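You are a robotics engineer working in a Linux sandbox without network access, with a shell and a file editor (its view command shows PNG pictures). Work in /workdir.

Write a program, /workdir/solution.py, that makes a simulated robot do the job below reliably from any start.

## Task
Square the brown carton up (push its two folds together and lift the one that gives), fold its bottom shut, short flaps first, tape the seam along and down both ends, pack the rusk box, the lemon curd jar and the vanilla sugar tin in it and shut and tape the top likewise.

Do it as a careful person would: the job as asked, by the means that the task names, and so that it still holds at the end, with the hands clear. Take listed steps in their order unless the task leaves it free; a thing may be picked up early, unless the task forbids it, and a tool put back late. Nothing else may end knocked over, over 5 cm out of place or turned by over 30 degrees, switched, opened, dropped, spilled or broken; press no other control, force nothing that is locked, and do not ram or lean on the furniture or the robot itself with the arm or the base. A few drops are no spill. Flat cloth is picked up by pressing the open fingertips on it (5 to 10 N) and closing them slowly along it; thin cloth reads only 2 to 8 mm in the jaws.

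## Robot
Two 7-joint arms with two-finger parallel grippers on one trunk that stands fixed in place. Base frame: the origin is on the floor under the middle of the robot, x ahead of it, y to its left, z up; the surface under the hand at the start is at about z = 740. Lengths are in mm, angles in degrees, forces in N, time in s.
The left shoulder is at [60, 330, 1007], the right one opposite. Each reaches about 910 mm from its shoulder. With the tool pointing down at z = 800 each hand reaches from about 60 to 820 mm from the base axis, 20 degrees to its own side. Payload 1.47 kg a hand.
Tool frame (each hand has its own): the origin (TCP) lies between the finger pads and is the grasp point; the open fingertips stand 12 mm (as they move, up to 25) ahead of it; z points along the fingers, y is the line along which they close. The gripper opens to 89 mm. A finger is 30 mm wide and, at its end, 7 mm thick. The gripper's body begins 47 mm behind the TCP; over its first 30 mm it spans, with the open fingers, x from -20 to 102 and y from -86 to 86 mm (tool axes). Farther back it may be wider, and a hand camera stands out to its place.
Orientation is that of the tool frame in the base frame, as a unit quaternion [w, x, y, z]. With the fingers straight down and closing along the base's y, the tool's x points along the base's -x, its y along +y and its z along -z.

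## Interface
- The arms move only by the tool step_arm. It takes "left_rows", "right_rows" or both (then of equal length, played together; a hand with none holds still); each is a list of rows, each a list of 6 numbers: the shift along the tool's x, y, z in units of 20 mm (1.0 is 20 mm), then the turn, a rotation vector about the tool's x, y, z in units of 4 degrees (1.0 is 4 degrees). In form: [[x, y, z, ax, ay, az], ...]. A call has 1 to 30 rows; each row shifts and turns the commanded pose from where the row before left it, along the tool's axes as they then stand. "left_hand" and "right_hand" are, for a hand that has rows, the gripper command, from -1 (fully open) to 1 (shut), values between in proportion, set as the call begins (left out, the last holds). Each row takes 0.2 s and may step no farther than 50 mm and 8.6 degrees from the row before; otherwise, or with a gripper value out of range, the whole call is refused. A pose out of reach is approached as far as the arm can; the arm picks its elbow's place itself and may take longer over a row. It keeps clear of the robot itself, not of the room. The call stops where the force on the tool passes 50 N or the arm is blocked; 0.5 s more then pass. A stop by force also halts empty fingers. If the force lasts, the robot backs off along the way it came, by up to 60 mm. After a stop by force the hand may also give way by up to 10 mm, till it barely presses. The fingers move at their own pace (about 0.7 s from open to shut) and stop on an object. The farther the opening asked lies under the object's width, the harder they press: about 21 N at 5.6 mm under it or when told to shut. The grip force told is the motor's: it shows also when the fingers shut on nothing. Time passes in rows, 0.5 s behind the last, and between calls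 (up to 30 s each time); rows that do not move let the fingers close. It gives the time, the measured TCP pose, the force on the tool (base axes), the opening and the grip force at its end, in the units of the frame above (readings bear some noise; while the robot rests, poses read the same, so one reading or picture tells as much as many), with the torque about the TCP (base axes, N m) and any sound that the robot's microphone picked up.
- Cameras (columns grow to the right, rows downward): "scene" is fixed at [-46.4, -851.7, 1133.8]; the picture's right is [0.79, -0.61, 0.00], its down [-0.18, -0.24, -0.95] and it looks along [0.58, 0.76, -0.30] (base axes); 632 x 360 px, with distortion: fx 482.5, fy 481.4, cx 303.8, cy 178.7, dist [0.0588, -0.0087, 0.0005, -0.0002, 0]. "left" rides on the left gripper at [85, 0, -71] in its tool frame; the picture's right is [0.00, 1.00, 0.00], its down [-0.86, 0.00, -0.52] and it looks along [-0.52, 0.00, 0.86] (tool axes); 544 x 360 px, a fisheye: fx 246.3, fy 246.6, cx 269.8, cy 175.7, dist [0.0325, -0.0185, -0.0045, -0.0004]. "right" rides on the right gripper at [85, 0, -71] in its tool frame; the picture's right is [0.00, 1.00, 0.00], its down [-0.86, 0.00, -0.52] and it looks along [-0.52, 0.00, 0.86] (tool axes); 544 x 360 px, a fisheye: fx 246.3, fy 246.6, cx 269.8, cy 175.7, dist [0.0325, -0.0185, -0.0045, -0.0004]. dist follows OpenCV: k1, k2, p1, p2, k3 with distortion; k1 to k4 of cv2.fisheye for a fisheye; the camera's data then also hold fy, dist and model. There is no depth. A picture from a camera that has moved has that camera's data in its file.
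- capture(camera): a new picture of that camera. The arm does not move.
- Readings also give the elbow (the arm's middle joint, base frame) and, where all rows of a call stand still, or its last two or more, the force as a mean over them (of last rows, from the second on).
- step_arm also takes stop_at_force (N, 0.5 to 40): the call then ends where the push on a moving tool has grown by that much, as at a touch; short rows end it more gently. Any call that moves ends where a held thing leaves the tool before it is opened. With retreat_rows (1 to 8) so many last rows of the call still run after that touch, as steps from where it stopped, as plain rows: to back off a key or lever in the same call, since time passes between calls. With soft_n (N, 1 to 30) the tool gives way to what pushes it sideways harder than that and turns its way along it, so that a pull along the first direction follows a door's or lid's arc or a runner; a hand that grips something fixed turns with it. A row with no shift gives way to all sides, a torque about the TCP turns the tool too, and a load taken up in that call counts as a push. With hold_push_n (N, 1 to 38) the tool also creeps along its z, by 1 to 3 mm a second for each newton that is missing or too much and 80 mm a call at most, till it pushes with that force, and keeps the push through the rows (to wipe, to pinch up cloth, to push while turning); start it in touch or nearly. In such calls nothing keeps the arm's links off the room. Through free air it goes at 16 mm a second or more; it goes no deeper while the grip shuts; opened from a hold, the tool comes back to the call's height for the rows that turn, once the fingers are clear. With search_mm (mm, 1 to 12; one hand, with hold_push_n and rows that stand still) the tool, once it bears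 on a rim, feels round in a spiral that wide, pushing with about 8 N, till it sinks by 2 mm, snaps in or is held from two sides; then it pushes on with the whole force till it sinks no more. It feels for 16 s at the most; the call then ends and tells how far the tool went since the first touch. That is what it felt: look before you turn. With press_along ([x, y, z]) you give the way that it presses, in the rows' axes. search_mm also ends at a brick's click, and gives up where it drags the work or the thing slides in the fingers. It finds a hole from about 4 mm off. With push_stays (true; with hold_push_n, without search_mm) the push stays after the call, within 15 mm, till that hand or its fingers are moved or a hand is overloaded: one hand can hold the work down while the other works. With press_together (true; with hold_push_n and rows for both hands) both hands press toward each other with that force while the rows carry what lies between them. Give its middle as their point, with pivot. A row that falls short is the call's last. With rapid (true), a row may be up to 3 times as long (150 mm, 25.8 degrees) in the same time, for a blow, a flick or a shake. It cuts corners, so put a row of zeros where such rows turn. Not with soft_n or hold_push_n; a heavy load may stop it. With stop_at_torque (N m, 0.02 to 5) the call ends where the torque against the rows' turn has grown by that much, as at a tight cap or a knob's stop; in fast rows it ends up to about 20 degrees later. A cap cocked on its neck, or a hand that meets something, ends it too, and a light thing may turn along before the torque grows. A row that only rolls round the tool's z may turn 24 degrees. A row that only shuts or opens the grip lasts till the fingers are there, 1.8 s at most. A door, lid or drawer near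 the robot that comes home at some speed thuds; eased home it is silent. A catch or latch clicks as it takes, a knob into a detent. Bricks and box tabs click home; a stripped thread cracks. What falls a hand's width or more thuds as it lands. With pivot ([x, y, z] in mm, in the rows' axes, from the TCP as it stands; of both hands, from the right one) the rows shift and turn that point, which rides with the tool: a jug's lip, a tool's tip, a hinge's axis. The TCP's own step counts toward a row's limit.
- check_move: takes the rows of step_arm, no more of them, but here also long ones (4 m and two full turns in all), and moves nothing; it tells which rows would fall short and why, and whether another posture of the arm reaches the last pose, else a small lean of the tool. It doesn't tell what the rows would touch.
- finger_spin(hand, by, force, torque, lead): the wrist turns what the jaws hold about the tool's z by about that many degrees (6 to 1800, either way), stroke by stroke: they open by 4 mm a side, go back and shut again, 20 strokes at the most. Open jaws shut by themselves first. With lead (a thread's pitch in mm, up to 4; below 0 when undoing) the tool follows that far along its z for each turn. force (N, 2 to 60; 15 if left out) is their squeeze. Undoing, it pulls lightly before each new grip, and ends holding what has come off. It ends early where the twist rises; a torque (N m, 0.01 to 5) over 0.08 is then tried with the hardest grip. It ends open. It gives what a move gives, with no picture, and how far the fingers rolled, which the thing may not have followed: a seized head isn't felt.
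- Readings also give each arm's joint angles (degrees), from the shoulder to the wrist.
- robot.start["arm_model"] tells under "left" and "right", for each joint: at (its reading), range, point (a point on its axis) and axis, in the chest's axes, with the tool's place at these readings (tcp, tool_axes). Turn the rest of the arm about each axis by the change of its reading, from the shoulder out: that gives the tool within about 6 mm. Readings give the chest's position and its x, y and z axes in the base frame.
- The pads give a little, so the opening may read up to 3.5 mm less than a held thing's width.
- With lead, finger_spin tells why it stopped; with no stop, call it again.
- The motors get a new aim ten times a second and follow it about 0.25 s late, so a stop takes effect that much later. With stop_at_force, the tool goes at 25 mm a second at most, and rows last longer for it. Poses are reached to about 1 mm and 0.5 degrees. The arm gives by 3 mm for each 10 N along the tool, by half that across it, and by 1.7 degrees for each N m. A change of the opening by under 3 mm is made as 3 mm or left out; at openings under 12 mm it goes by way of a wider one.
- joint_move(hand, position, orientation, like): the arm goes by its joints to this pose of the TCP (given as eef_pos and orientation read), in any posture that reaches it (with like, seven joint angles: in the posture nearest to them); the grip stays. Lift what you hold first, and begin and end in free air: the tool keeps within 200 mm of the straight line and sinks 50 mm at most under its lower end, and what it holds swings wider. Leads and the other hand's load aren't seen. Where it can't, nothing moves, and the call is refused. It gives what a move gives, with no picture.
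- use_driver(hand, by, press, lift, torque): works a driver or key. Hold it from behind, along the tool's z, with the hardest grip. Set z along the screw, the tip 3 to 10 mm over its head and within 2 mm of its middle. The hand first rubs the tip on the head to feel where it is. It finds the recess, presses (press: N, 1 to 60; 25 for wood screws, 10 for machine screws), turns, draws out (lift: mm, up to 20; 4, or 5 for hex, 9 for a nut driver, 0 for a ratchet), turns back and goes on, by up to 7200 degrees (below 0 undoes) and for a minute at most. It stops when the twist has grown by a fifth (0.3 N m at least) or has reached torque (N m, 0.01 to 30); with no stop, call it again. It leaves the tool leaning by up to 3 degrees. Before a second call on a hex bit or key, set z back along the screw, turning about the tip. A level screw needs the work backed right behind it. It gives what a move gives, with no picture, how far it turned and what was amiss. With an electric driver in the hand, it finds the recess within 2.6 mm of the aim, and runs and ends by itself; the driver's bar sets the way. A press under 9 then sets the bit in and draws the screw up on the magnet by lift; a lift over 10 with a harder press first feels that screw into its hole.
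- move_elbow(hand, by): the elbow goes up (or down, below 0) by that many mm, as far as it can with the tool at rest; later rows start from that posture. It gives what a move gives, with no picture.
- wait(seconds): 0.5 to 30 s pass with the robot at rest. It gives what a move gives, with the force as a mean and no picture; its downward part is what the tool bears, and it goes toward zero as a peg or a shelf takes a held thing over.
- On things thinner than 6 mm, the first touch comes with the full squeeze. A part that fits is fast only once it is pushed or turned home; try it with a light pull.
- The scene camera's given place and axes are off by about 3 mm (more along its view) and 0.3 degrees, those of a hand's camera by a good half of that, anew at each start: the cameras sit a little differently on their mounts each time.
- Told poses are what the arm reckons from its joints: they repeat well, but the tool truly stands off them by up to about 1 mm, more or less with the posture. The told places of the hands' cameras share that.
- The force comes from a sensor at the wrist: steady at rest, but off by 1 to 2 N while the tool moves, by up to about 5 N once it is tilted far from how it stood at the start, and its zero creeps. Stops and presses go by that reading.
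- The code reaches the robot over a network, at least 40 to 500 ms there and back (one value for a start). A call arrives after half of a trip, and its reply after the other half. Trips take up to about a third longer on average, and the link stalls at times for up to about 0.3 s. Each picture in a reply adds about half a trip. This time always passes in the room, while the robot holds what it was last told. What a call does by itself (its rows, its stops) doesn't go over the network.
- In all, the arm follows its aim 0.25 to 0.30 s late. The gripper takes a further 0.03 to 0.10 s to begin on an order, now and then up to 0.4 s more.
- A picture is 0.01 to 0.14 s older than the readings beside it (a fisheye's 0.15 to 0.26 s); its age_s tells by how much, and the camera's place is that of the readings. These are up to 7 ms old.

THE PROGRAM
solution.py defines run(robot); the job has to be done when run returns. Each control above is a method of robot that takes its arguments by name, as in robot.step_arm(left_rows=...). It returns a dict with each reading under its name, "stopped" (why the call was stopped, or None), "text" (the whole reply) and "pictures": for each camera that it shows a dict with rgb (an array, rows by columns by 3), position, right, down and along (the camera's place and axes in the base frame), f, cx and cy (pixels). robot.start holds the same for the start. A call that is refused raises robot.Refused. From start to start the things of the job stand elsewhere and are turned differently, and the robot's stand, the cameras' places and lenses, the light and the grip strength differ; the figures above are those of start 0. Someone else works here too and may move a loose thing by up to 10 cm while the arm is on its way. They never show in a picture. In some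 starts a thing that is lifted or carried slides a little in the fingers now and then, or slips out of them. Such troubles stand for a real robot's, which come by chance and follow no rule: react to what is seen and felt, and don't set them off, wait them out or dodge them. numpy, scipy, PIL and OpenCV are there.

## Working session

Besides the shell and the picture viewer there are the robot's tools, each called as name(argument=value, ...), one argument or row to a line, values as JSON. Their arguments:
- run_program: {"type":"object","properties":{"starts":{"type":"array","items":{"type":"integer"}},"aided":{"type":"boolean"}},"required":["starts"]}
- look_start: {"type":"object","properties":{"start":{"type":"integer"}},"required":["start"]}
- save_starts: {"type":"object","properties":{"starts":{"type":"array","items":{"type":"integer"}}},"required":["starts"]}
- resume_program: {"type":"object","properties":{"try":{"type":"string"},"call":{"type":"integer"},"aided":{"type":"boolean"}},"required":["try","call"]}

Start 0 reads:
clock: 0.0
left_eef_pos: [451.7, 100.4, 1040.9]
left_orientation: [0.001, 0.001, 1.0, -0.001]
left_force: [0.0, 0.0, 0.0]
left_ft_torque: [0.0, 0.0, 0.0]
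left_width: 88.8
left_finger_force: 0.1
left_joint angles: [27.5, -5.0, 2.8, 110.3, 0.3, 74.5, -149.9]
left_elbow: [83.0, 314.9, 1302.9]
right_eef_pos: [449.1, -302.6, 1053.5]
right_orientation: [0.0, 0.0, 1.0, 0.0]
right_force: [0.0, 0.0, 0.0]
right_ft_torque: [0.0, 0.0, 0.0]
right_width: 88.8
right_finger_force: 0.1
right_joint angles: [63.1, -28.1, -47.2, 119.6, -20.5, 81.0, -157.2]
right_elbow: [46.0, -443.1, 1282.1]
chest position: [-0.2, -0.1, 1007.0]
chest axes: [[1.0, 0.0004, 0.0], [-0.0004, 1.0, 0.0], [0.0, 0.0, 1.0]]
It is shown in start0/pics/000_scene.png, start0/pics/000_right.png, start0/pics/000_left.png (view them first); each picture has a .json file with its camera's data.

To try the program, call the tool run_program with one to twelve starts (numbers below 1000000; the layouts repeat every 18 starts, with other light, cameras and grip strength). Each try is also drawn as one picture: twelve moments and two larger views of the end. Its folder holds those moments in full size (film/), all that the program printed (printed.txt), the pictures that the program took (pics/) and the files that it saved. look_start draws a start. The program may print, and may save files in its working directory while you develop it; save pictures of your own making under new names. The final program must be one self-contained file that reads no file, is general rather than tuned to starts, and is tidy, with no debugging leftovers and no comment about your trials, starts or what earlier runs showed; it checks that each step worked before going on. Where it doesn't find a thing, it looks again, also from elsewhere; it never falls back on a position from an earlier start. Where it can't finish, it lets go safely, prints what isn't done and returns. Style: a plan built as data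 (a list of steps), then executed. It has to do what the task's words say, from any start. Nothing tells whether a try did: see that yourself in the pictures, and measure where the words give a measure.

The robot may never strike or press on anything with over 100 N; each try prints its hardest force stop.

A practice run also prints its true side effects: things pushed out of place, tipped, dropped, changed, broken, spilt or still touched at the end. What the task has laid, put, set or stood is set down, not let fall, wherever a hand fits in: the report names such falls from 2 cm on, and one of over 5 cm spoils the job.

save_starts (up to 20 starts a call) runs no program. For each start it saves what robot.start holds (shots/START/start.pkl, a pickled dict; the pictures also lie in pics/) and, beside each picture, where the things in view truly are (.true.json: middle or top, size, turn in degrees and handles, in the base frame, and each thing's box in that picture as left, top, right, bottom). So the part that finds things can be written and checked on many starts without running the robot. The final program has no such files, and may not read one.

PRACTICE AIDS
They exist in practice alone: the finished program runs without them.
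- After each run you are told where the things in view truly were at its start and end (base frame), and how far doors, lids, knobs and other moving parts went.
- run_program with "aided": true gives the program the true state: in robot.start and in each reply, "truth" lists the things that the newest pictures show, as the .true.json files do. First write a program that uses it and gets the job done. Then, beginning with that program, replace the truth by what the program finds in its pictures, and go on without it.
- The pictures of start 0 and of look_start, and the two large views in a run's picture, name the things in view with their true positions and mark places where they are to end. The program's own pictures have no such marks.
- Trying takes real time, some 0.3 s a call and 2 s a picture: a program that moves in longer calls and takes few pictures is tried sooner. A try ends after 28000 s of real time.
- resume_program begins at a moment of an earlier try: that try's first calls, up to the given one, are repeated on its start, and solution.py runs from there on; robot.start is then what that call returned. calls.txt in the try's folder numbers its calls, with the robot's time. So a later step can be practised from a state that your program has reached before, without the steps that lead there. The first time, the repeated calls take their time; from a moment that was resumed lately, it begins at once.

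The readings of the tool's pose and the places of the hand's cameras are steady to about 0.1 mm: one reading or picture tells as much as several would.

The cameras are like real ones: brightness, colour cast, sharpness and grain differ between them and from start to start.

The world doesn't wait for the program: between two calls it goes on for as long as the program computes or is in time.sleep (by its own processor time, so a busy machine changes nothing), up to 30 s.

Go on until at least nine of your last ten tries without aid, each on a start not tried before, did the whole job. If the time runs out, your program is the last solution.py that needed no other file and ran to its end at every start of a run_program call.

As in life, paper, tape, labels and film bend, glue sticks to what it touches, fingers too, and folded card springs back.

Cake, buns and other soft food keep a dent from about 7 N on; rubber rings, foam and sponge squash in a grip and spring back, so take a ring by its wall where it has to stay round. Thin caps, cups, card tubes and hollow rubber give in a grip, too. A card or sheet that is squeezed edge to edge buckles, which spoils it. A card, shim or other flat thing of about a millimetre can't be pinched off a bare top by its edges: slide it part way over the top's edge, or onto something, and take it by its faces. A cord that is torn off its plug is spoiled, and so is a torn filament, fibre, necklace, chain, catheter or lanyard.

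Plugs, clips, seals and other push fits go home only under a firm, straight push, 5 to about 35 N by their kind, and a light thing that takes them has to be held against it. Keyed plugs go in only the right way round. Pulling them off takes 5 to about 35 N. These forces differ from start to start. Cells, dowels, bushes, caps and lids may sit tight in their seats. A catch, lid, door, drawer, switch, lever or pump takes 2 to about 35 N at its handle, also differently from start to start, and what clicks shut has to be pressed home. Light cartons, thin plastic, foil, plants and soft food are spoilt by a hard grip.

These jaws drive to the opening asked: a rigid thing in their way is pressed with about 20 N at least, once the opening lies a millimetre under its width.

```bash
cd /workdir; ls -laR . | head -50; cat start0/pics/*.json; nproc; free -g; python3 -V
```

```text
.:
total 16
drwxr-xr-x  4 agent agent 4096 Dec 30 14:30 .
drwxr-xr-x 22 root  root  4096 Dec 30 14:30 ..
drwxr-xr-x  2 agent agent 4096 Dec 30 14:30 pics
drwxr-xr-x  3 agent agent 4096 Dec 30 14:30 start0

./pics:
total 8
drwxr-xr-x 2 agent agent 4096 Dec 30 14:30 .
drwxr-xr-x 4 agent agent 4096 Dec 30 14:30 ..

./start0:
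total 12
drwxr-xr-x 3 agent agent 4096 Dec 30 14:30 .
drwxr-xr-x 4 agent agent 4096 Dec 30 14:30 ..
drwxr-xr-x 2 agent agent 4096 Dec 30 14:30 pics

./start0/pics:
total 864
drwxr-xr-x 2 agent agent   4096 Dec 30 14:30 .
drwxr-xr-x 3 agent agent   4096 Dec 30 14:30 ..
-rw-r--r-- 1 agent agent    273 Jan  1  1970 000_left.json
-rw-r--r-- 1 agent agent 263921 Jan  1  1970 000_left.png
-rw-r--r-- 1 agent agent    272 Jan  1  1970 000_right.json
-rw-r--r-- 1 agent agent 296462 Jan  1  1970 000_right.png
-rw-r--r-- 1 agent agent    274 Jan  1  1970 000_scene.json
-rw-r--r-- 1 agent agent 298988 Jan  1  1970 000_scene.png
{"position": [366.2, 100.9, 1111.9], "right": [0.0015, 1.0, -0.0012], "down": [0.8544, -0.0007, 0.5196], "along": [0.5196, -0.0018, -0.8544], "f": 246.3, "cx": 269.8, "cy": 175.7, "fy": 246.6, "dist": [0.0325, -0.0185, -0.0045, -0.0004], "model": "fisheye", "age_s": 0.162}{"position": [363.5, -302.7, 1124.5], "right": [-0.0004, 1.0, 0.0006], "down": [0.8552, 0.0001, 0.5183], "along": [0.5183, 0.0008, -0.8552], "f": 246.3, "cx": 269.8, "cy": 175.7, "fy": 246.6, "dist": [0.0325, -0.0185, -0.0045, -0.0004], "model": "fisheye", "age_s": 0.182}{"position": [-46.4, -851.7, 1133.8], "right": [0.7945, -0.6073, 0.0], "down": [-0.183, -0.2395, -0.9535], "along": [0.579, 0.7575, -0.3014], "f": 482.5, "cx": 303.8, "cy": 178.7, "fy": 481.4, "dist": [0.0588, -0.0087, 0.0005, -0.0002, 0], "model": "radial", "age_s": 0.082}2
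               total        used        free      shared  buff/cache   available
Mem:               3           0           3           0           0           3
Swap:              0           0           0
Python 3.13.15
```

View /workdir/start0/pics/000_scene.png

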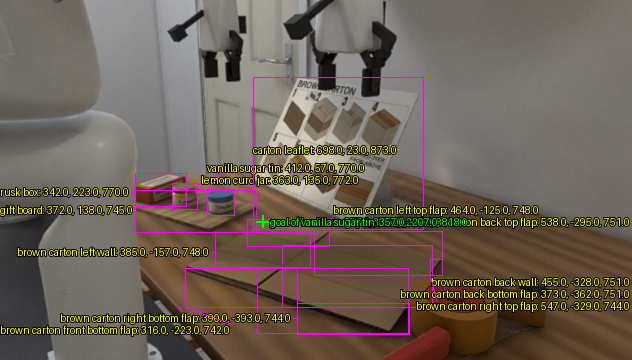

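View /workdir/start0/pics/000_right.png

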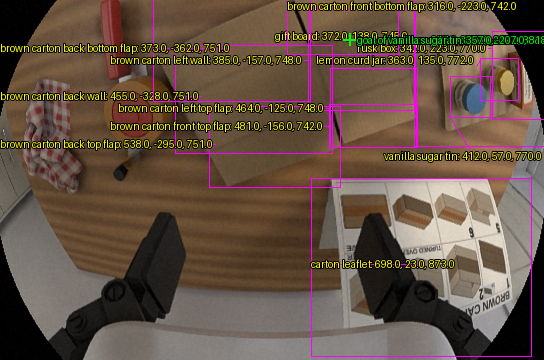

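View /workdir/start0/pics/000_left.png

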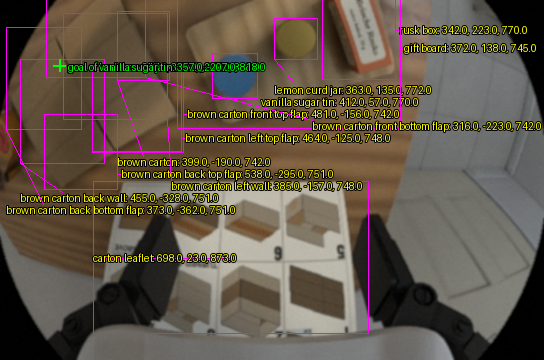

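save_starts(
  starts=[0,1,2,3,4,5,6,7,8,9,10,11,12,13,14,15,16,17],
)

```text
shots/0: start.pkl, pics/000_scene.true.json, pics/000_right.true.json, pics/000_left.true.json
shots/1: start.pkl, pics/000_scene.true.json, pics/000_right.true.json, pics/000_left.true.json
shots/2: start.pkl, pics/000_scene.true.json, pics/000_right.true.json, pics/000_left.true.json
shots/3: start.pkl, pics/000_scene.true.json, pics/000_right.true.json, pics/000_left.true.json
shots/4: start.pkl, pics/000_scene.true.json, pics/000_right.true.json, pics/000_left.true.json
shots/5: start.pkl, pics/000_scene.true.json, pics/000_right.true.json, pics/000_left.true.json
shots/6: start.pkl, pics/000_scene.true.json, pics/000_right.true.json, pics/000_left.true.json
shots/7: start.pkl, pics/000_scene.true.json, pics/000_right.true.json, pics/000_left.true.json
shots/8: start.pkl, pics/000_scene.true.json, pics/000_right.true.json, pics/000_left.true.json
shots/9: start.pkl, pics/000_scene.true.json, pics/000_right.true.json, pics/000_left.true.json
shots/10: start.pkl, pics/000_scene.true.json, pics/000_right.true.json, pics/000_left.true.json
shots/11: start.pkl, pics/000_scene.true.json, pics/000_right.true.json, pics/000_left.true.json
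shots/12: start.pkl, pics/000_scene.true.json, pics/000_right.true.json, pics/000_left.true.json
shots/13: start.pkl, pics/000_scene.true.json, pics/000_right.true.json, pics/000_left.true.json
shots/14: start.pkl, pics/000_scene.true.json, pics/000_right.true.json, pics/000_left.true.json
shots/15: start.pkl, pics/000_scene.true.json, pics/000_right.true.json, pics/000_left.true.json
shots/16: start.pkl, pics/000_scene.true.json, pics/000_right.true.json, pics/000_left.true.json
shots/17: start.pkl, pics/000_scene.true.json, pics/000_right.true.json, pics/000_left.true.json
```

```bash
cd /workdir; ls -R shots/0; for c in scene right left; do echo $c; cat shots/0/pics/000_$c.true.json; echo; done; python3 -c "
import pickle
d=pickle.load(open('shots/0/start.pkl','rb'))
for k,v in d.items():
    if k=='pictures':
        for c,p in v.items(): print(c,{a:(b if a!='rgb' else b.shape) for a,b in p.items()})
    else: print(k,v)
"
```

```text
shots/0:
pics
start.pkl

shots/0/pics:
000_left.json
000_left.png
000_left.true.json
000_right.json
000_right.png
000_right.true.json
000_scene.json
000_scene.png
000_scene.true.json
scene
{"time_s": 0.0, "things": [{"name": "brown carton", "centre": [399.0, -190.0, 742.0], "size": [220.0, 101.0, 4.0], "yaw": -68.0, "tilt": 0, "foot_top_z": [740.0, 743.0]}, {"name": "rusk box", "centre": [342.0, 223.0, 770.0], "size": [115.0, 52.0, 40.0], "yaw": 23.0, "tilt": 0, "foot_top_z": [750.0, 790.0], "box": [135, 173, 186, 206]}, {"name": "brown carton inside", "top": [357.0, -207.0, 818.0], "size": [208.0, 138.0], "yaw": -68.0}, {"name": "lemon curd jar", "centre": [363.0, 135.0, 772.0], "size": [52.0, 52.0, 45.0], "yaw": 20.0, "tilt": 0, "foot_top_z": [750.0, 795.0], "box": [172, 183, 197, 209]}, {"name": "vanilla sugar tin", "centre": [412.0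, 57.0, 770.0], "size": [56.0, 56.0, 40.0], "yaw": 20.0, "tilt": 0, "foot_top_z": [750.0, 790.0], "box": [207, 189, 234, 215]}, {"name": "brown carton back wall", "centre": [455.0, -328.0, 751.0], "moves": "turns", "axis": [-0.93, -0.38, 0.0], "pivot": [497.0, -430.0, 749.0], "now": 178.0, "shut_open": [90.0, 0.0], "box": [282, 245, 432, 307]}, {"name": "gift board", "centre": [372.0, 138.0, 745.0], "size": [160.0, 280.0, 10.0], "yaw": 20.0, "tilt": 0, "foot_top_z": [740.0, 750.0], "box": [135, 190, 256, 232]}, {"name": "brown carton back top flap", "centre": [538.0, -295.0, 751.0], "handles": [[565.0, -283.0, 751.0]], "moves": "turns", "axis": [-0.38, 0.93, 0.0], "pivot": [502.0, -309.0, 751.0], "now": 0.0, "shut_open": [90.0, 0.0], "box": [314, 231, 442, 275]}, {"name": "brown carton back bottom flap", "centre": [373.0, -362.0, 751.0], "handles": [[359.0, -406.0, 751.0]], "moves": "turns", "axis": [0.38, -0.93, 0.0], "pivot": [409.0, -348.0, 751.0], "now": 0.0, "shut_open": [90.0, 0.0], "box": [257, 268, 408, 333]}, {"name": "brown carton right top flap", "centre": [547.0, -329.0, 744.0], "handles": [[575.0, -317.0, 744.0]], "moves": "turns", "axis": [0.38, -0.92, 0.03], "pivot": [512.0, -343.0, 744.0], "now": -0.0, "shut_open": [90.0, 0.0], "box": [430, 259, 442, 275]}, {"name": "brown carton right bottom flap", "centre": [390.0, -393.0, 744.0], "handles": [[354.0, -382.0, 744.0]], "moves": "turns", "axis": [-0.38, 0.92, -0.03], "pivot": [425.0, -379.0, 744.0], "now": -0.0, "shut_open": [90.0, 0.0], "box": [297, 303, 409, 334]}, {"name": "carton leaflet", "centre": [698.0, 23.0, 873.0], "size": [420.0, 193.0, 265.0], "yaw": -90.0, "tilt": 0, "foot_top_z": [740.0, 1005.0], "box": [253, 77, 423, 229]}, {"name": "brown carton left wall", "centre": [385.0, -157.0, 748.0],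 "moves": "turns", "axis": [-0.93, -0.38, 0.0], "pivot": [414.0, -227.0, 749.0], "now": 2.0, "shut_open": [90.0, 0.0], "box": [215, 232, 310, 267]}, {"name": "brown carton front top flap", "centre": [481.0, -156.0, 742.0], "handles": [[508.0, -145.0, 742.0]], "moves": "turns", "axis": [0.38, -0.93, 0.0], "pivot": [445.0, -170.0, 742.0], "now": 0.0, "shut_open": [90.0, 0.0]}, {"name": "brown carton front bottom flap", "centre": [316.0, -223.0, 742.0], "handles": [[275.0, -202.0, 742.0]], "moves": "turns", "axis": [-0.38, 0.93, 0.0], "pivot": [352.0, -209.0, 742.0], "now": 0.0, "shut_open": [90.0, 0.0], "box": [185, 268, 297, 307]}, {"name": "brown carton left top flap", "centre": [464.0, -125.0, 748.0], "handles": [[491.0, -114.0, 748.0]], "moves": "turns", "axis": [-0.38, 0.92, -0.03], "pivot": [429.0, -139.0, 748.0], "now": 0.0, "shut_open": [90.0, 0.0], "box": [247, 219, 329, 246]}]}
right
{"time_s": 0.0, "things": [{"name": "brown carton", "centre": [399.0, -190.0, 742.0], "size": [220.0, 101.0, 4.0], "yaw": -68.0, "tilt": 0, "foot_top_z": [740.0, 743.0]}, {"name": "rusk box", "centre": [342.0, 223.0, 770.0], "size": [115.0, 52.0, 40.0], "yaw": 23.0, "tilt": 0, "foot_top_z": [750.0, 790.0], "box": [492, 31, 545, 119]}, {"name": "brown carton inside", "top": [357.0, -207.0, 818.0], "size": [208.0, 138.0], "yaw": -68.0}, {"name": "lemon curd jar", "centre": [363.0, 135.0, 772.0], "size": [52.0, 52.0, 45.0], "yaw": 20.0, "tilt": 0, "foot_top_z": [750.0, 795.0], "box": [480, 58, 518, 100]}, {"name": "vanilla sugar tin", "centre": [412.0, 57.0, 770.0], "size": [56.0, 56.0, 40.0], "yaw": 20.0, "tilt": 0, "foot_top_z": [750.0, 790.0], "box": [450, 76, 490, 117]}, {"name": "brown carton back wall", "centre": [455.0, -328.0, 751.0], "moves": "turns", "axis": [-0.93, -0.38, 0.0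], "pivot": [497.0, -430.0, 749.0], "now": 178.0, "shut_open": [90.0, 0.0], "box": [175, 45, 332, 153]}, {"name": "gift board", "centre": [372.0, 138.0, 745.0], "size": [160.0, 280.0, 10.0], "yaw": 20.0, "tilt": 0, "foot_top_z": [740.0, 750.0], "box": [414, -9, 544, 146]}, {"name": "brown carton back top flap", "centre": [538.0, -295.0, 751.0], "handles": [[565.0, -283.0, 751.0]], "moves": "turns", "axis": [-0.38, 0.93, 0.0], "pivot": [502.0, -309.0, 751.0], "now": 0.0, "shut_open": [90.0, 0.0], "box": [209, 106, 340, 187]}, {"name": "brown carton back bottom flap", "centre": [373.0, -362.0, 751.0], "handles": [[359.0, -406.0, 751.0]], "moves": "turns", "axis": [0.38, -0.93, 0.0], "pivot": [409.0, -348.0, 751.0], "now": 0.0, "shut_open": [90.0, 0.0], "box": [153, -2, 310, 101]}, {"name": "brown carton right top flap", "centre": [547.0, -329.0, 744.0], "handles": [[575.0, -317.0, 744.0]], "moves": "turns", "axis": [0.38, -0.92, 0.03], "pivot": [512.0, -343.0, 744.0], "now": -0.0, "shut_open": [90.0, 0.0]}, {"name": "brown carton right bottom flap", "centre": [390.0, -393.0, 744.0], "handles": [[354.0, -382.0, 744.0]], "moves": "turns", "axis": [-0.38, 0.92, -0.03], "pivot": [425.0, -379.0, 744.0], "now": -0.0, "shut_open": [90.0, 0.0]}, {"name": "carton leaflet", "centre": [698.0, 23.0, 873.0], "size": [420.0, 193.0, 265.0], "yaw": -90.0, "tilt": 0, "foot_top_z": [740.0, 1005.0], "box": [311, 178, 531, 356]}, {"name": "brown carton left wall", "centre": [385.0, -157.0, 748.0], "moves": "turns", "axis": [-0.93, -0.38, 0.0], "pivot": [414.0, -227.0, 749.0], "now": 2.0, "shut_open": [90.0, 0.0], "box": [308, 9, 415, 110]}, {"name": "brown carton front top flap", "centre": [481.0, -156.0, 742.0], "handles": [[508.0, -145.0, 742.0]], "moves": "turns", "axis": [0.38, -0.93, 0.0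], "pivot": [445.0, -170.0, 742.0], "now": 0.0, "shut_open": [90.0, 0.0], "box": [329, 104, 416, 147]}, {"name": "brown carton front bottom flap", "centre": [316.0, -223.0, 742.0], "handles": [[275.0, -202.0, 742.0]], "moves": "turns", "axis": [-0.38, 0.93, 0.0], "pivot": [352.0, -209.0, 742.0], "now": 0.0, "shut_open": [90.0, 0.0], "box": [287, -37, 398, 54]}, {"name": "brown carton left top flap", "centre": [464.0, -125.0, 748.0], "handles": [[491.0, -114.0, 748.0]], "moves": "turns", "axis": [-0.38, 0.92, -0.03], "pivot": [429.0, -139.0, 748.0], "now": 0.0, "shut_open": [90.0, 0.0], "box": [330, 68, 417, 147]}]}
left
{"time_s": 0.0, "things": [{"name": "brown carton", "centre": [399.0, -190.0, 742.0], "size": [220.0, 101.0, 4.0], "yaw": -68.0, "tilt": 0, "foot_top_z": [740.0, 743.0], "box": [117, 11, 169, 80]}, {"name": "rusk box", "centre": [342.0, 223.0, 770.0], "size": [115.0, 52.0, 40.0], "yaw": 23.0, "tilt": 0, "foot_top_z": [750.0, 790.0], "box": [322, -23, 395, 79]}, {"name": "brown carton inside", "top": [357.0, -207.0, 818.0], "size": [208.0, 138.0], "yaw": -68.0}, {"name": "lemon curd jar", "centre": [363.0, 135.0, 772.0], "size": [52.0, 52.0, 45.0], "yaw": 20.0, "tilt": 0, "foot_top_z": [750.0, 795.0], "box": [274, 18, 317, 59]}, {"name": "vanilla sugar tin", "centre": [412.0, 57.0, 770.0], "size": [56.0, 56.0, 40.0], "yaw": 20.0, "tilt": 0, "foot_top_z": [750.0, 790.0], "box": [212, 53, 257, 98]}, {"name": "brown carton back wall", "centre": [455.0, -328.0, 751.0], "moves": "turns", "axis": [-0.93, -0.38, 0.0], "pivot": [497.0, -430.0, 749.0], "now": 178.0, "shut_open": [90.0, 0.0], "box": [20, 59, 104, 163]}, {"name": "gift board", "centre": [372.0, 138.0, 745.0], "size": [160.0, 280.0, 10.0], "yaw": 20.0, "tilt": 0, "foot_top_z": [740.0, 750.0], "box": [177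, -30, 400, 128]}, {"name": "brown carton back top flap", "centre": [538.0, -295.0, 751.0], "handles": [[565.0, -283.0, 751.0]], "moves": "turns", "axis": [-0.38, 0.93, 0.0], "pivot": [502.0, -309.0, 751.0], "now": 0.0, "shut_open": [90.0, 0.0], "box": [44, 114, 117, 189]}, {"name": "brown carton back bottom flap", "centre": [373.0, -362.0, 751.0], "handles": [[359.0, -406.0, 751.0]], "moves": "turns", "axis": [0.38, -0.93, 0.0], "pivot": [409.0, -348.0, 751.0], "now": 0.0, "shut_open": [90.0, 0.0], "box": [6, 27, 81, 129]}, {"name": "brown carton right top flap", "centre": [547.0, -329.0, 744.0], "handles": [[575.0, -317.0, 744.0]], "moves": "turns", "axis": [0.38, -0.92, 0.03], "pivot": [512.0, -343.0, 744.0], "now": -0.0, "shut_open": [90.0, 0.0]}, {"name": "brown carton right bottom flap", "centre": [390.0, -393.0, 744.0], "handles": [[354.0, -382.0, 744.0]], "moves": "turns", "axis": [-0.38, 0.92, -0.03], "pivot": [425.0, -379.0, 744.0], "now": -0.0, "shut_open": [90.0, 0.0]}, {"name": "carton leaflet", "centre": [698.0, 23.0, 873.0], "size": [420.0, 193.0, 265.0], "yaw": -90.0, "tilt": 0, "foot_top_z": [740.0, 1005.0], "box": [93, 181, 368, 333]}, {"name": "brown carton left wall", "centre": [385.0, -157.0, 748.0], "moves": "turns", "axis": [-0.93, -0.38, 0.0], "pivot": [414.0, -227.0, 749.0], "now": 2.0, "shut_open": [90.0, 0.0], "box": [63, 13, 167, 119]}, {"name": "brown carton front top flap", "centre": [481.0, -156.0, 742.0], "handles": [[508.0, -145.0, 742.0]], "moves": "turns", "axis": [0.38, -0.93, 0.0], "pivot": [445.0, -170.0, 742.0], "now": 0.0, "shut_open": [90.0, 0.0], "box": [92, 71, 183, 152]}, {"name": "brown carton front bottom flap", "centre": [316.0, -223.0, 742.0], "handles": [[275.0, -202.0, 742.0]], "moves": "turns", "axis": [-0.38, 0.93, 0.0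], "pivot": [352.0, -209.0, 742.0], "now": 0.0, "shut_open": [90.0, 0.0], "box": [46, -25, 145, 77]}, {"name": "brown carton left top flap", "centre": [464.0, -125.0, 748.0], "handles": [[491.0, -114.0, 748.0]], "moves": "turns", "axis": [-0.38, 0.92, -0.03], "pivot": [429.0, -139.0, 748.0], "now": 0.0, "shut_open": [90.0, 0.0], "box": [92, 69, 181, 151]}]}
stopped None
text clock: 0.0
left_eef_pos: [451.7, 100.4, 1040.9]
left_orientation: [0.001, 0.001, 1.0, -0.001]
left_force: [0.0, 0.0, 0.0]
left_ft_torque: [0.0, 0.0, 0.0]
left_width: 88.8
left_finger_force: 0.1
left_joint angles: [27.5, -5.0, 2.8, 110.3, 0.3, 74.5, -149.9]
left_elbow: [83.0, 314.9, 1302.9]
right_eef_pos: [449.1, -302.6, 1053.5]
right_orientation: [0.0, 0.0, 1.0, 0.0]
right_force: [0.0, 0.0, 0.0]
right_ft_torque: [0.0, 0.0, 0.0]
right_width: 88.8
right_finger_force: 0.1
right_joint angles: [63.1, -28.1, -47.2, 119.6, -20.5, 81.0, -157.2]
right_elbow: [46.0, -443.1, 1282.1]
chest position: [-0.2, -0.1, 1007.0]
chest axes: [[1.0, 0.0004, 0.0], [-0.0004, 1.0, 0.0], [0.0, 0.0, 1.0]]
clock 0.0
left_eef_pos [451.7, 100.4, 1040.9]
left_orientation [0.001, 0.001, 1.0, -0.001]
left_force [0.0, 0.0, 0.0]
left_ft_torque [0.0, 0.0, 0.0]
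left_width 88.8
left_finger_force 0.1
left_joint angles [27.5, -5.0, 2.8, 110.3, 0.3, 74.5, -149.9]
left_elbow [83.0, 314.9, 1302.9]
right_eef_pos [449.1, -302.6, 1053.5]
right_orientation [0.0, 0.0, 1.0, 0.0]
right_force [0.0, 0.0, 0.0]
right_ft_torque [0.0, 0.0, 0.0]
right_width 88.8
right_finger_force 0.1
right_joint angles [63.1, -28.1, -47.2, 119.6, -20.5, 81.0, -157.2]
right_elbow [46.0, -443.1, 1282.1]
chest position [-0.2, -0.1, 1007.0]
chest axes [[1.0, 0.0004, 0.0], [-0.0004, 1.0, 0.0], [0.0, 0.0, 1.0]]
scene {'position': array([ -46.4, -851.7, 1133.8]), 'right': array([ 0.7945, -0.6073,  0.    ]), 'down': array([-0.183 , -0.2395, -0.9535]), 'along': array([ 0.579 ,  0.7575, -0.3014]), 'f': 482.5, 'cx': 303.8, 'cy': 178.7, 'fy': 481.4, 'dist': array([ 0.0588, -0.0087,  0.0005, -0.0002,  0.    ]), 'model': 'radial', 'age_s': 0.082, 'rgb': (360, 632, 3)}
right {'position': array([ 363.5, -302.7, 1124.5]), 'right': array([-4.e-04,  1.e+00,  6.e-04]), 'down': array([8.552e-01, 1.000e-04, 5.183e-01]), 'along': array([ 5.183e-01,  8.000e-04, -8.552e-01]), 'f': 246.3, 'cx': 269.8, 'cy': 175.7, 'fy': 246.6, 'dist': array([ 0.0325, -0.0185, -0.0045, -0.0004]), 'model': 'fisheye', 'age_s': 0.182, 'rgb': (360, 544, 3)}
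left {'position': array([ 366.2,  100.9, 1111.9]), 'right': array([ 0.0015,  1.    , -0.0012]), 'down': array([ 8.544e-01, -7.000e-04,  5.196e-01]), 'along': array([ 0.5196, -0.0018, -0.8544]), 'f': 246.3, 'cx': 269.8, 'cy': 175.7, 'fy': 246.6, 'dist': array([ 0.0325, -0.0185, -0.0045, -0.0004]), 'model': 'fisheye', 'age_s': 0.162, 'rgb': (360, 544, 3)}
arm_model {'left': {'at': [27.47, -4.97, 2.77, 110.32, 0.29, 74.53, -149.95], 'range': [[-175.0, 175.0], [-116.0, 118.0], [-175.0, 175.0], [-3.0, 181.0], [-175.0, 175.0], [-95.0, 178.0], [-175.0, 175.0]], 'point': [[60.0, 330.0, 0.0], [60.0, 330.0, 0.0], [37.5, 341.7, 291.9], [82.7, 315.4, 296.4], [385.8, 138.8, 280.5], [385.8, 138.8, 280.5], [451.6, 100.5, 183.6]], 'axis': [[0.0, 0.0, -1.0], [0.4613, 0.8872, 0.0], [0.0769, -0.04, -0.9962], [0.5035, 0.864, 0.0042], [-0.8337, 0.4846, 0.2648], [0.5024, 0.8647, -0.0007], [-0.0014, 0.0016, 1.0]], 'slides': [False, False, False, False, False, False, False], 'tcp': [451.8, 100.2, 33.8], 'tool_axes': [[-1.0, 0.0018, -0.0014], [0.0018, 1.0, -0.0016], [0.0014, -0.0016, -1.0]]}, 'right': {'at': [63.05, -28.14, -47.23, 119.55, -20.51, 81.0, -157.24], 'range': [[-175.0, 175.0], [-116.0, 118.0], [-175.0, 175.0], [-3.0, 181.0], [-175.0, 175.0], [-95.0, 178.0], [-175.0, 175.0]], 'point': [[60.0, -330.0, 0.0], [60.0, -330.0, 0.0], [-2.6, -453.2, 258.4], [46.0, -442.6, 275.2], [378.9, -332.3, 293.3], [378.9, -332.3, 293.3], [448.9, -302.9, 196.4]], 'axis': [[0.0, 0.0, 1.0], [-0.8914, 0.4532, 0.0], [-0.2138, -0.4205, 0.8818], [-0.312, 0.8847, 0.3462], [0.9107, 0.3823, -0.1563], [-0.3871, 0.9221, 0.0002], [0.0001, 0.0003, -1.0]], 'slides': [False, False, False, False, False, False, False], 'tcp': [449.0, -302.9, 46.6], 'tool_axes': [[-1.0, -0.0003, -0.0001], [-0.0003, 1.0, 0.0003], [0.0001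, 0.0003, -1.0]]}}
```

```bash
cd /workdir; mkdir -p tmp; cat > montage.py <<'E'
import sys
from PIL import Image, ImageDraw
def montage(files,out,cols=2,scale=1.0,labels=True):
    ims=[Image.open(f).convert('RGB') if isinstance(f,str) else f for f in files]
    ims=[i.resize((int(i.width*scale),int(i.height*scale)),Image.LANCZOS) for i in ims]
    w=max(i.width for i in ims);h=max(i.height for i in ims)
    rows=(len(ims)+cols-1)//cols
    M=Image.new('RGB',(w*cols,h*rows))
    d=ImageDraw.Draw(M)
    for k,i in enumerate(ims):
        M.paste(i,((k%cols)*w,(k//cols)*h))
        if labels and isinstance(files[k],str): d.text(((k%cols)*w+3,(k//cols)*h+3),files[k][-32:],fill=(255,255,0))
    M.save(out)
if __name__=='__main__':
    montage(sys.argv[4:],sys.argv[1],int(sys.argv[2]),float(sys.argv[3]))
E
python3 montage.py tmp/m.png 3 1 shots/{0,1,2,3,4,5,6,7,8}/pics/000_scene.png;python3 montage.py tmp/m2.png 3 1 shots/{9,10,11,12,13,14,15,16,17}/pics/000_scene.png
python3 - <<'E'
import json,pickle
for s in range(18):
    T={}
    for c in ['scene','left','right']:
        for t in json.load(open(f'shots/{s}/pics/000_{c}.true.json'))['things']: T[t['name']]=t
    d=pickle.load(open(f'shots/{s}/start.pkl','rb'))
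    print(s,d['left_eef_pos'],d['right_eef_pos'],d['chest position'], d['pictures']['scene']['position'])
    for n,t in T.items():
        if 'flap' in n or 'wall' in n: continue
        print('    ',n,t.get('centre',t.get('top')),t['size'],t['yaw'])
E
```

```text
0 [451.7, 100.4, 1040.9] [449.1, -302.6, 1053.5] [-0.2, -0.1, 1007.0] [ -46.4 -851.7 1133.8]
     brown carton [399.0, -190.0, 742.0] [220.0, 101.0, 4.0] -68.0
     rusk box [342.0, 223.0, 770.0] [115.0, 52.0, 40.0] 23.0
     brown carton inside [357.0, -207.0, 818.0] [208.0, 138.0] -68.0
     lemon curd jar [363.0, 135.0, 772.0] [52.0, 52.0, 45.0] 20.0
     vanilla sugar tin [412.0, 57.0, 770.0] [56.0, 56.0, 40.0] 20.0
     gift board [372.0, 138.0, 745.0] [160.0, 280.0, 10.0] 20.0
     carton leaflet [698.0, 23.0, 873.0] [420.0, 193.0, 265.0] -90.0
1 [437.8, 150.4, 1042.8] [486.1, -352.0, 976.6] [-0.2, -0.0, 1007.0] [-188.1  230.4 1412.1]
     brown carton [369.0, -206.0, 742.0] [220.0, 101.0, 4.0] -98.0
     rusk box [524.0, 103.0, 770.0] [115.0, 52.0, 40.0] -108.0
     brown carton inside [325.0, -200.0, 818.0] [208.0, 138.0] -98.0
     lemon curd jar [444.0, 144.0, 772.0] [52.0, 52.0, 45.0] -111.0
     vanilla sugar tin [352.0, 157.0, 770.0] [56.0, 56.0, 40.0] -111.0
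     red tape gun [443.0, -549.0, 769.0] [307.0, 125.0, 58.0] 18.0
     gift board [440.0, 135.0, 745.0] [160.0, 280.0, 10.0] -111.0
2 [474.4, 135.1, 1053.3] [374.5, -271.4, 1076.7] [-0.0, -0.2, 1006.8] [ 312.8  527.2 1469.8]
     brown carton [417.0, -209.0, 742.0] [220.0, 101.0, 4.0] -94.0
     rusk box [420.0, 157.0, 770.0] [115.0, 52.0, 40.0] 4.0
     brown carton inside [372.0, -206.0, 818.0] [208.0, 138.0] -94.0
     lemon curd jar [411.0, 67.0, 772.0] [52.0, 52.0, 45.0] 1.0
     vanilla sugar tin [433.0, -23.0, 770.0] [56.0, 56.0, 40.0] 1.0
     gift board [421.0, 67.0, 745.0] [160.0, 280.0, 10.0] 1.0
     red tape gun [440.0, -554.0, 769.0] [307.0, 125.0, 58.0] -3.0
     carton leaflet [828.0, -35.0, 873.0] [420.0, 193.0, 265.0] -94.0
3 [394.7, 300.2, 1058.1] [442.6, -135.2, 1034.2] [0.1, -0.1, 1006.8] [  -4.8  -85.  2081.5]
     brown carton [421.0, -54.0, 742.0] [220.0, 101.0, 4.0] -94.0
     rusk box [457.0, 310.0, 770.0] [115.0, 52.0, 40.0] -50.0
     brown carton inside [376.0, -51.0, 818.0] [208.0, 138.0] -94.0
     lemon curd jar [379.0, 264.0, 772.0] [52.0, 52.0, 45.0] -53.0
     vanilla sugar tin [319.0, 193.0, 770.0] [56.0, 56.0, 40.0] -53.0
     gift board [385.0, 256.0, 745.0] [160.0, 280.0, 10.0] -53.0
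     red tape gun [416.0, -454.0, 769.0] [307.0, 125.0, 58.0] 15.0
     carton leaflet [736.0, 146.0, 873.0] [420.0, 193.0, 265.0] -97.0
4 [447.5, 120.6, 1036.8] [381.9, -260.7, 1082.7] [-0.3, -0.1, 1007.1] [-249.3 -664.4 2244.1]
     brown carton [508.0, -181.0, 742.0] [220.0, 101.0, 4.0] -66.0
     rusk box [490.0, 55.0, 770.0] [115.0, 52.0, 40.0] 127.0
     brown carton inside [467.0, -199.0, 818.0] [208.0, 138.0] -66.0
     lemon curd jar [571.0, 96.0, 772.0] [52.0, 52.0, 45.0] 124.0
     vanilla sugar tin [635.0, 163.0, 770.0] [56.0, 56.0, 40.0] 124.0
     gift board [565.0, 105.0, 745.0] [160.0, 280.0, 10.0] 124.0
5 [442.9, 135.5, 1040.5] [520.6, -218.0, 996.7] [-0.1, 0.1, 1006.7] [ 332.7 -799.2 1895.5]
     brown carton [516.0, -166.0, 742.0] [220.0, 101.0, 4.0] -79.0
     rusk box [466.0, 81.0, 770.0] [115.0, 52.0, 40.0] 164.0
     brown carton inside [473.0, -175.0, 818.0] [208.0, 138.0] -79.0
     lemon curd jar [504.0, 163.0, 772.0] [52.0, 52.0, 45.0] 161.0
     vanilla sugar tin [515.0, 254.0, 770.0] [56.0, 56.0, 40.0] 161.0
     gift board [495.0, 166.0, 745.0] [160.0, 280.0, 10.0] 161.0
     red tape gun [439.0, -541.0, 769.0] [307.0, 125.0, 58.0] 8.0
     carton leaflet [787.0, 82.0, 873.0] [420.0, 193.0, 265.0] -74.0
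6 [459.4, 346.8, 1047.7] [388.4, -48.0, 1081.1] [-0.0, -0.0, 1007.0] [-107.2 1749.  2061.3]
     brown carton [435.0, -2.0, 742.0] [220.0, 101.0, 4.0] -81.0
     rusk box [429.0, 245.0, 770.0] [115.0, 52.0, 40.0] 96.0
     brown carton inside [391.0, -9.0, 818.0] [208.0, 138.0] -81.0
     lemon curd jar [519.0, 239.0, 772.0] [52.0, 52.0, 45.0] 93.0
     vanilla sugar tin [608.0, 263.0, 770.0] [56.0, 56.0, 40.0] 93.0
     gift board [519.0, 249.0, 745.0] [160.0, 280.0, 10.0] 93.0
7 [423.2, 324.8, 1067.9] [439.7, -145.1, 1016.4] [-0.0, 0.1, 1006.8] [ 127.8   63.4 1740.9]
     brown carton [426.0, -72.0, 742.0] [220.0, 101.0, 4.0] -110.0
     rusk box [342.0, 163.0, 770.0] [115.0, 52.0, 40.0] 156.0
     brown carton inside [384.0, -57.0, 818.0] [208.0, 138.0] -110.0
     lemon curd jar [392.0, 238.0, 772.0] [52.0, 52.0, 45.0] 153.0
     vanilla sugar tin [415.0, 327.0, 770.0] [56.0, 56.0, 40.0] 153.0
     gift board [383.0, 243.0, 745.0] [160.0, 280.0, 10.0] 153.0
     red tape gun [424.0, -430.0, 769.0] [307.0, 125.0, 58.0] -1.0
     carton leaflet [761.0, 160.0, 873.0] [420.0, 193.0, 265.0] -89.0
8 [408.3, 218.1, 1029.6] [433.2, -162.7, 994.9] [-0.0, -0.0, 1007.1] [ 254.3  965.2 1622.9]
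     brown carton [498.0, -124.0, 742.0] [220.0, 101.0, 4.0] -121.0
     rusk box [620.0, 194.0, 770.0] [115.0, 52.0, 40.0] -90.0
     brown carton inside [460.0, -100.0, 818.0] [208.0, 138.0] -121.0
     lemon curd jar [531.0, 210.0, 772.0] [52.0, 52.0, 45.0] -93.0
     vanilla sugar tin [440.0, 195.0, 770.0] [56.0, 56.0, 40.0] -93.0
     gift board [530.0, 200.0, 745.0] [160.0, 280.0, 10.0] -93.0
     red tape gun [538.0, -469.0, 769.0] [307.0, 125.0, 58.0] 8.0
9 [382.2, 87.0, 1063.1] [386.6, -300.6, 1056.2] [0.1, 0.2, 1007.1] [  -88.4 -1076.9  1481.9]
     brown carton [382.0, -175.0, 742.0] [220.0, 101.0, 4.0] -83.0
     rusk box [475.0, 64.0, 770.0] [115.0, 52.0, 40.0] -84.0
     brown carton inside [338.0, -181.0, 818.0] [208.0, 138.0] -83.0
     lemon curd jar [384.0, 70.0, 772.0] [52.0, 52.0, 45.0] -87.0
     vanilla sugar tin [296.0, 45.0, 770.0] [56.0, 56.0, 40.0] -87.0
     gift board [385.0, 60.0, 745.0] [160.0, 280.0, 10.0] -87.0
10 [381.6, 91.5, 1077.3] [410.0, -214.1, 1061.8] [-0.0, -0.1, 1007.0] [  11.3  -99.  2078.2]
     brown carton [459.0, -179.0, 742.0] [220.0, 101.0, 4.0] -95.0
     rusk box [599.0, 102.0, 770.0] [115.0, 52.0, 40.0] -80.0
     brown carton inside [415.0, -175.0, 818.0] [208.0, 138.0] -95.0
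     lemon curd jar [508.0, 101.0, 772.0] [52.0, 52.0, 45.0] -83.0
     vanilla sugar tin [421.0, 70.0, 770.0] [56.0, 56.0, 40.0] -83.0
     gift board [510.0, 91.0, 745.0] [160.0, 280.0, 10.0] -83.0
11 [455.0, 83.0, 1035.9] [420.8, -321.1, 1070.8] [0.1, -0.1, 1006.8] [ 344.4  636.1 1419.2]
     brown carton [381.0, -183.0, 742.0] [220.0, 101.0, 4.0] -78.0
     rusk box [307.0, 106.0, 770.0] [115.0, 52.0, 40.0] 75.0
     brown carton inside [338.0, -193.0, 818.0] [208.0, 138.0] -78.0
     lemon curd jar [389.0, 68.0, 772.0] [52.0, 52.0, 45.0] 72.0
     vanilla sugar tin [481.0, 60.0, 770.0] [56.0, 56.0, 40.0] 72.0
     gift board [392.0, 78.0, 745.0] [160.0, 280.0, 10.0] 72.0
     carton leaflet [730.0, 53.0, 873.0] [420.0, 193.0, 265.0] -99.0
     red tape gun [421.0, -554.0, 769.0] [307.0, 125.0, 58.0] 19.0
12 [406.6, 336.5, 1075.6] [460.8, -39.8, 1009.2] [-0.1, 0.1, 1006.9] [ 484.3  791.1 1476.8]
     brown carton [423.0, -40.0, 742.0] [220.0, 101.0, 4.0] -98.0
     rusk box [451.0, 213.0, 770.0] [115.0, 52.0, 40.0] -117.0
     brown carton inside [379.0, -34.0, 818.0] [208.0, 138.0] -98.0
     lemon curd jar [378.0, 266.0, 772.0] [52.0, 52.0, 45.0] -120.0
     vanilla sugar tin [289.0, 293.0, 770.0] [56.0, 56.0, 40.0] -120.0
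     gift board [373.0, 257.0, 745.0] [160.0, 280.0, 10.0] -120.0
     carton leaflet [782.0, 150.0, 873.0] [420.0, 193.0, 265.0] -109.0
     red tape gun [416.0, -403.0, 769.0] [307.0, 125.0, 58.0] -1.0
13 [396.5, 238.5, 1076.2] [473.8, -128.5, 1004.3] [-0.0, 0.1, 1007.2] [ 244.6 -129.9 1749.8]
     brown carton [385.0, -80.0, 742.0] [220.0, 101.0, 4.0] -86.0
     rusk box [323.0, 290.0, 770.0] [115.0, 52.0, 40.0] 15.0
     brown carton inside [340.0, -83.0, 818.0] [208.0, 138.0] -86.0
     lemon curd jar [332.0, 200.0, 772.0] [52.0, 52.0, 45.0] 12.0
     vanilla sugar tin [371.0, 116.0, 770.0] [56.0, 56.0, 40.0] 12.0
     gift board [342.0, 202.0, 745.0] [160.0, 280.0, 10.0] 12.0
     red tape gun [398.0, -406.0, 769.0] [307.0, 125.0, 58.0] -1.0
     carton leaflet [735.0, 90.0, 873.0] [420.0, 193.0, 265.0] -86.0
14 [404.2, 225.5, 1083.4] [383.7, -77.5, 1058.5] [0.1, 0.2, 1007.2] [  70.7 1016.8 1504.3]
     brown carton [452.0, -45.0, 742.0] [220.0, 101.0, 4.0] -66.0
     rusk box [410.0, 215.0, 770.0] [115.0, 52.0, 40.0] 129.0
     brown carton inside [411.0, -63.0, 818.0] [208.0, 138.0] -66.0
     lemon curd jar [488.0, 261.0, 772.0] [52.0, 52.0, 45.0] 126.0
     vanilla sugar tin [549.0, 330.0, 770.0] [56.0, 56.0, 40.0] 126.0
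     gift board [482.0, 269.0, 745.0] [160.0, 280.0, 10.0] 126.0
15 [450.3, 107.4, 1031.1] [428.7, -318.2, 1032.9] [0.1, 0.0, 1007.2] [ 262.7 -170.3 1770.2]
     brown carton [413.0, -229.0, 742.0] [220.0, 101.0, 4.0] -99.0
     rusk box [390.0, 33.0, 770.0] [115.0, 52.0, 40.0] 135.0
     brown carton inside [369.0, -222.0, 818.0] [208.0, 138.0] -99.0
     lemon curd jar [464.0, 86.0, 772.0] [52.0, 52.0, 45.0] 132.0
     vanilla sugar tin [517.0, 161.0, 770.0] [56.0, 56.0, 40.0] 132.0
     gift board [457.0, 93.0, 745.0] [160.0, 280.0, 10.0] 132.0
     red tape gun [375.0, -606.0, 769.0] [307.0, 125.0, 58.0] 9.0
     carton leaflet [761.0, -67.0, 873.0] [420.0, 193.0, 265.0] -89.0
16 [462.9, 1.6, 1080.7] [415.5, -434.3, 1034.5] [-0.1, 0.2, 1006.9] [ 302.8 -815.4 1506.1]
     brown carton [458.0, -285.0, 742.0] [220.0, 101.0, 4.0] -92.0
     rusk box [511.0, -62.0, 770.0] [115.0, 52.0, 40.0] -149.0
     brown carton inside [413.0, -284.0, 818.0] [208.0, 138.0] -92.0
     lemon curd jar [478.0, 22.0, 772.0] [52.0, 52.0, 45.0] -152.0
     vanilla sugar tin [418.0, 93.0, 770.0] [56.0, 56.0, 40.0] -152.0
     gift board [469.0, 18.0, 745.0] [160.0, 280.0, 10.0] -152.0
     red tape gun [464.0, -637.0, 769.0] [307.0, 125.0, 58.0] 12.0
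17 [463.7, 265.6, 991.0] [482.4, -126.2, 989.6] [0.0, 0.2, 1007.1] [ 242.2  689.5 1900.1]
     brown carton [361.0, -94.0, 742.0] [220.0, 101.0, 4.0] -92.0
     rusk box [431.0, 275.0, 770.0] [115.0, 52.0, 40.0] 30.0
     brown carton inside [316.0, -92.0, 818.0] [208.0, 138.0] -92.0
     lemon curd jar [464.0, 190.0, 772.0] [52.0, 52.0, 45.0] 27.0
     vanilla sugar tin [523.0, 119.0, 770.0] [56.0, 56.0, 40.0] 27.0
     gift board [473.0, 195.0, 745.0] [160.0, 280.0, 10.0] 27.0
     carton leaflet [776.0, 60.0, 873.0] [420.0, 193.0, 265.0] -99.0
     red tape gun [424.0, -493.0, 769.0] [307.0, 125.0, 58.0] -11.0
```

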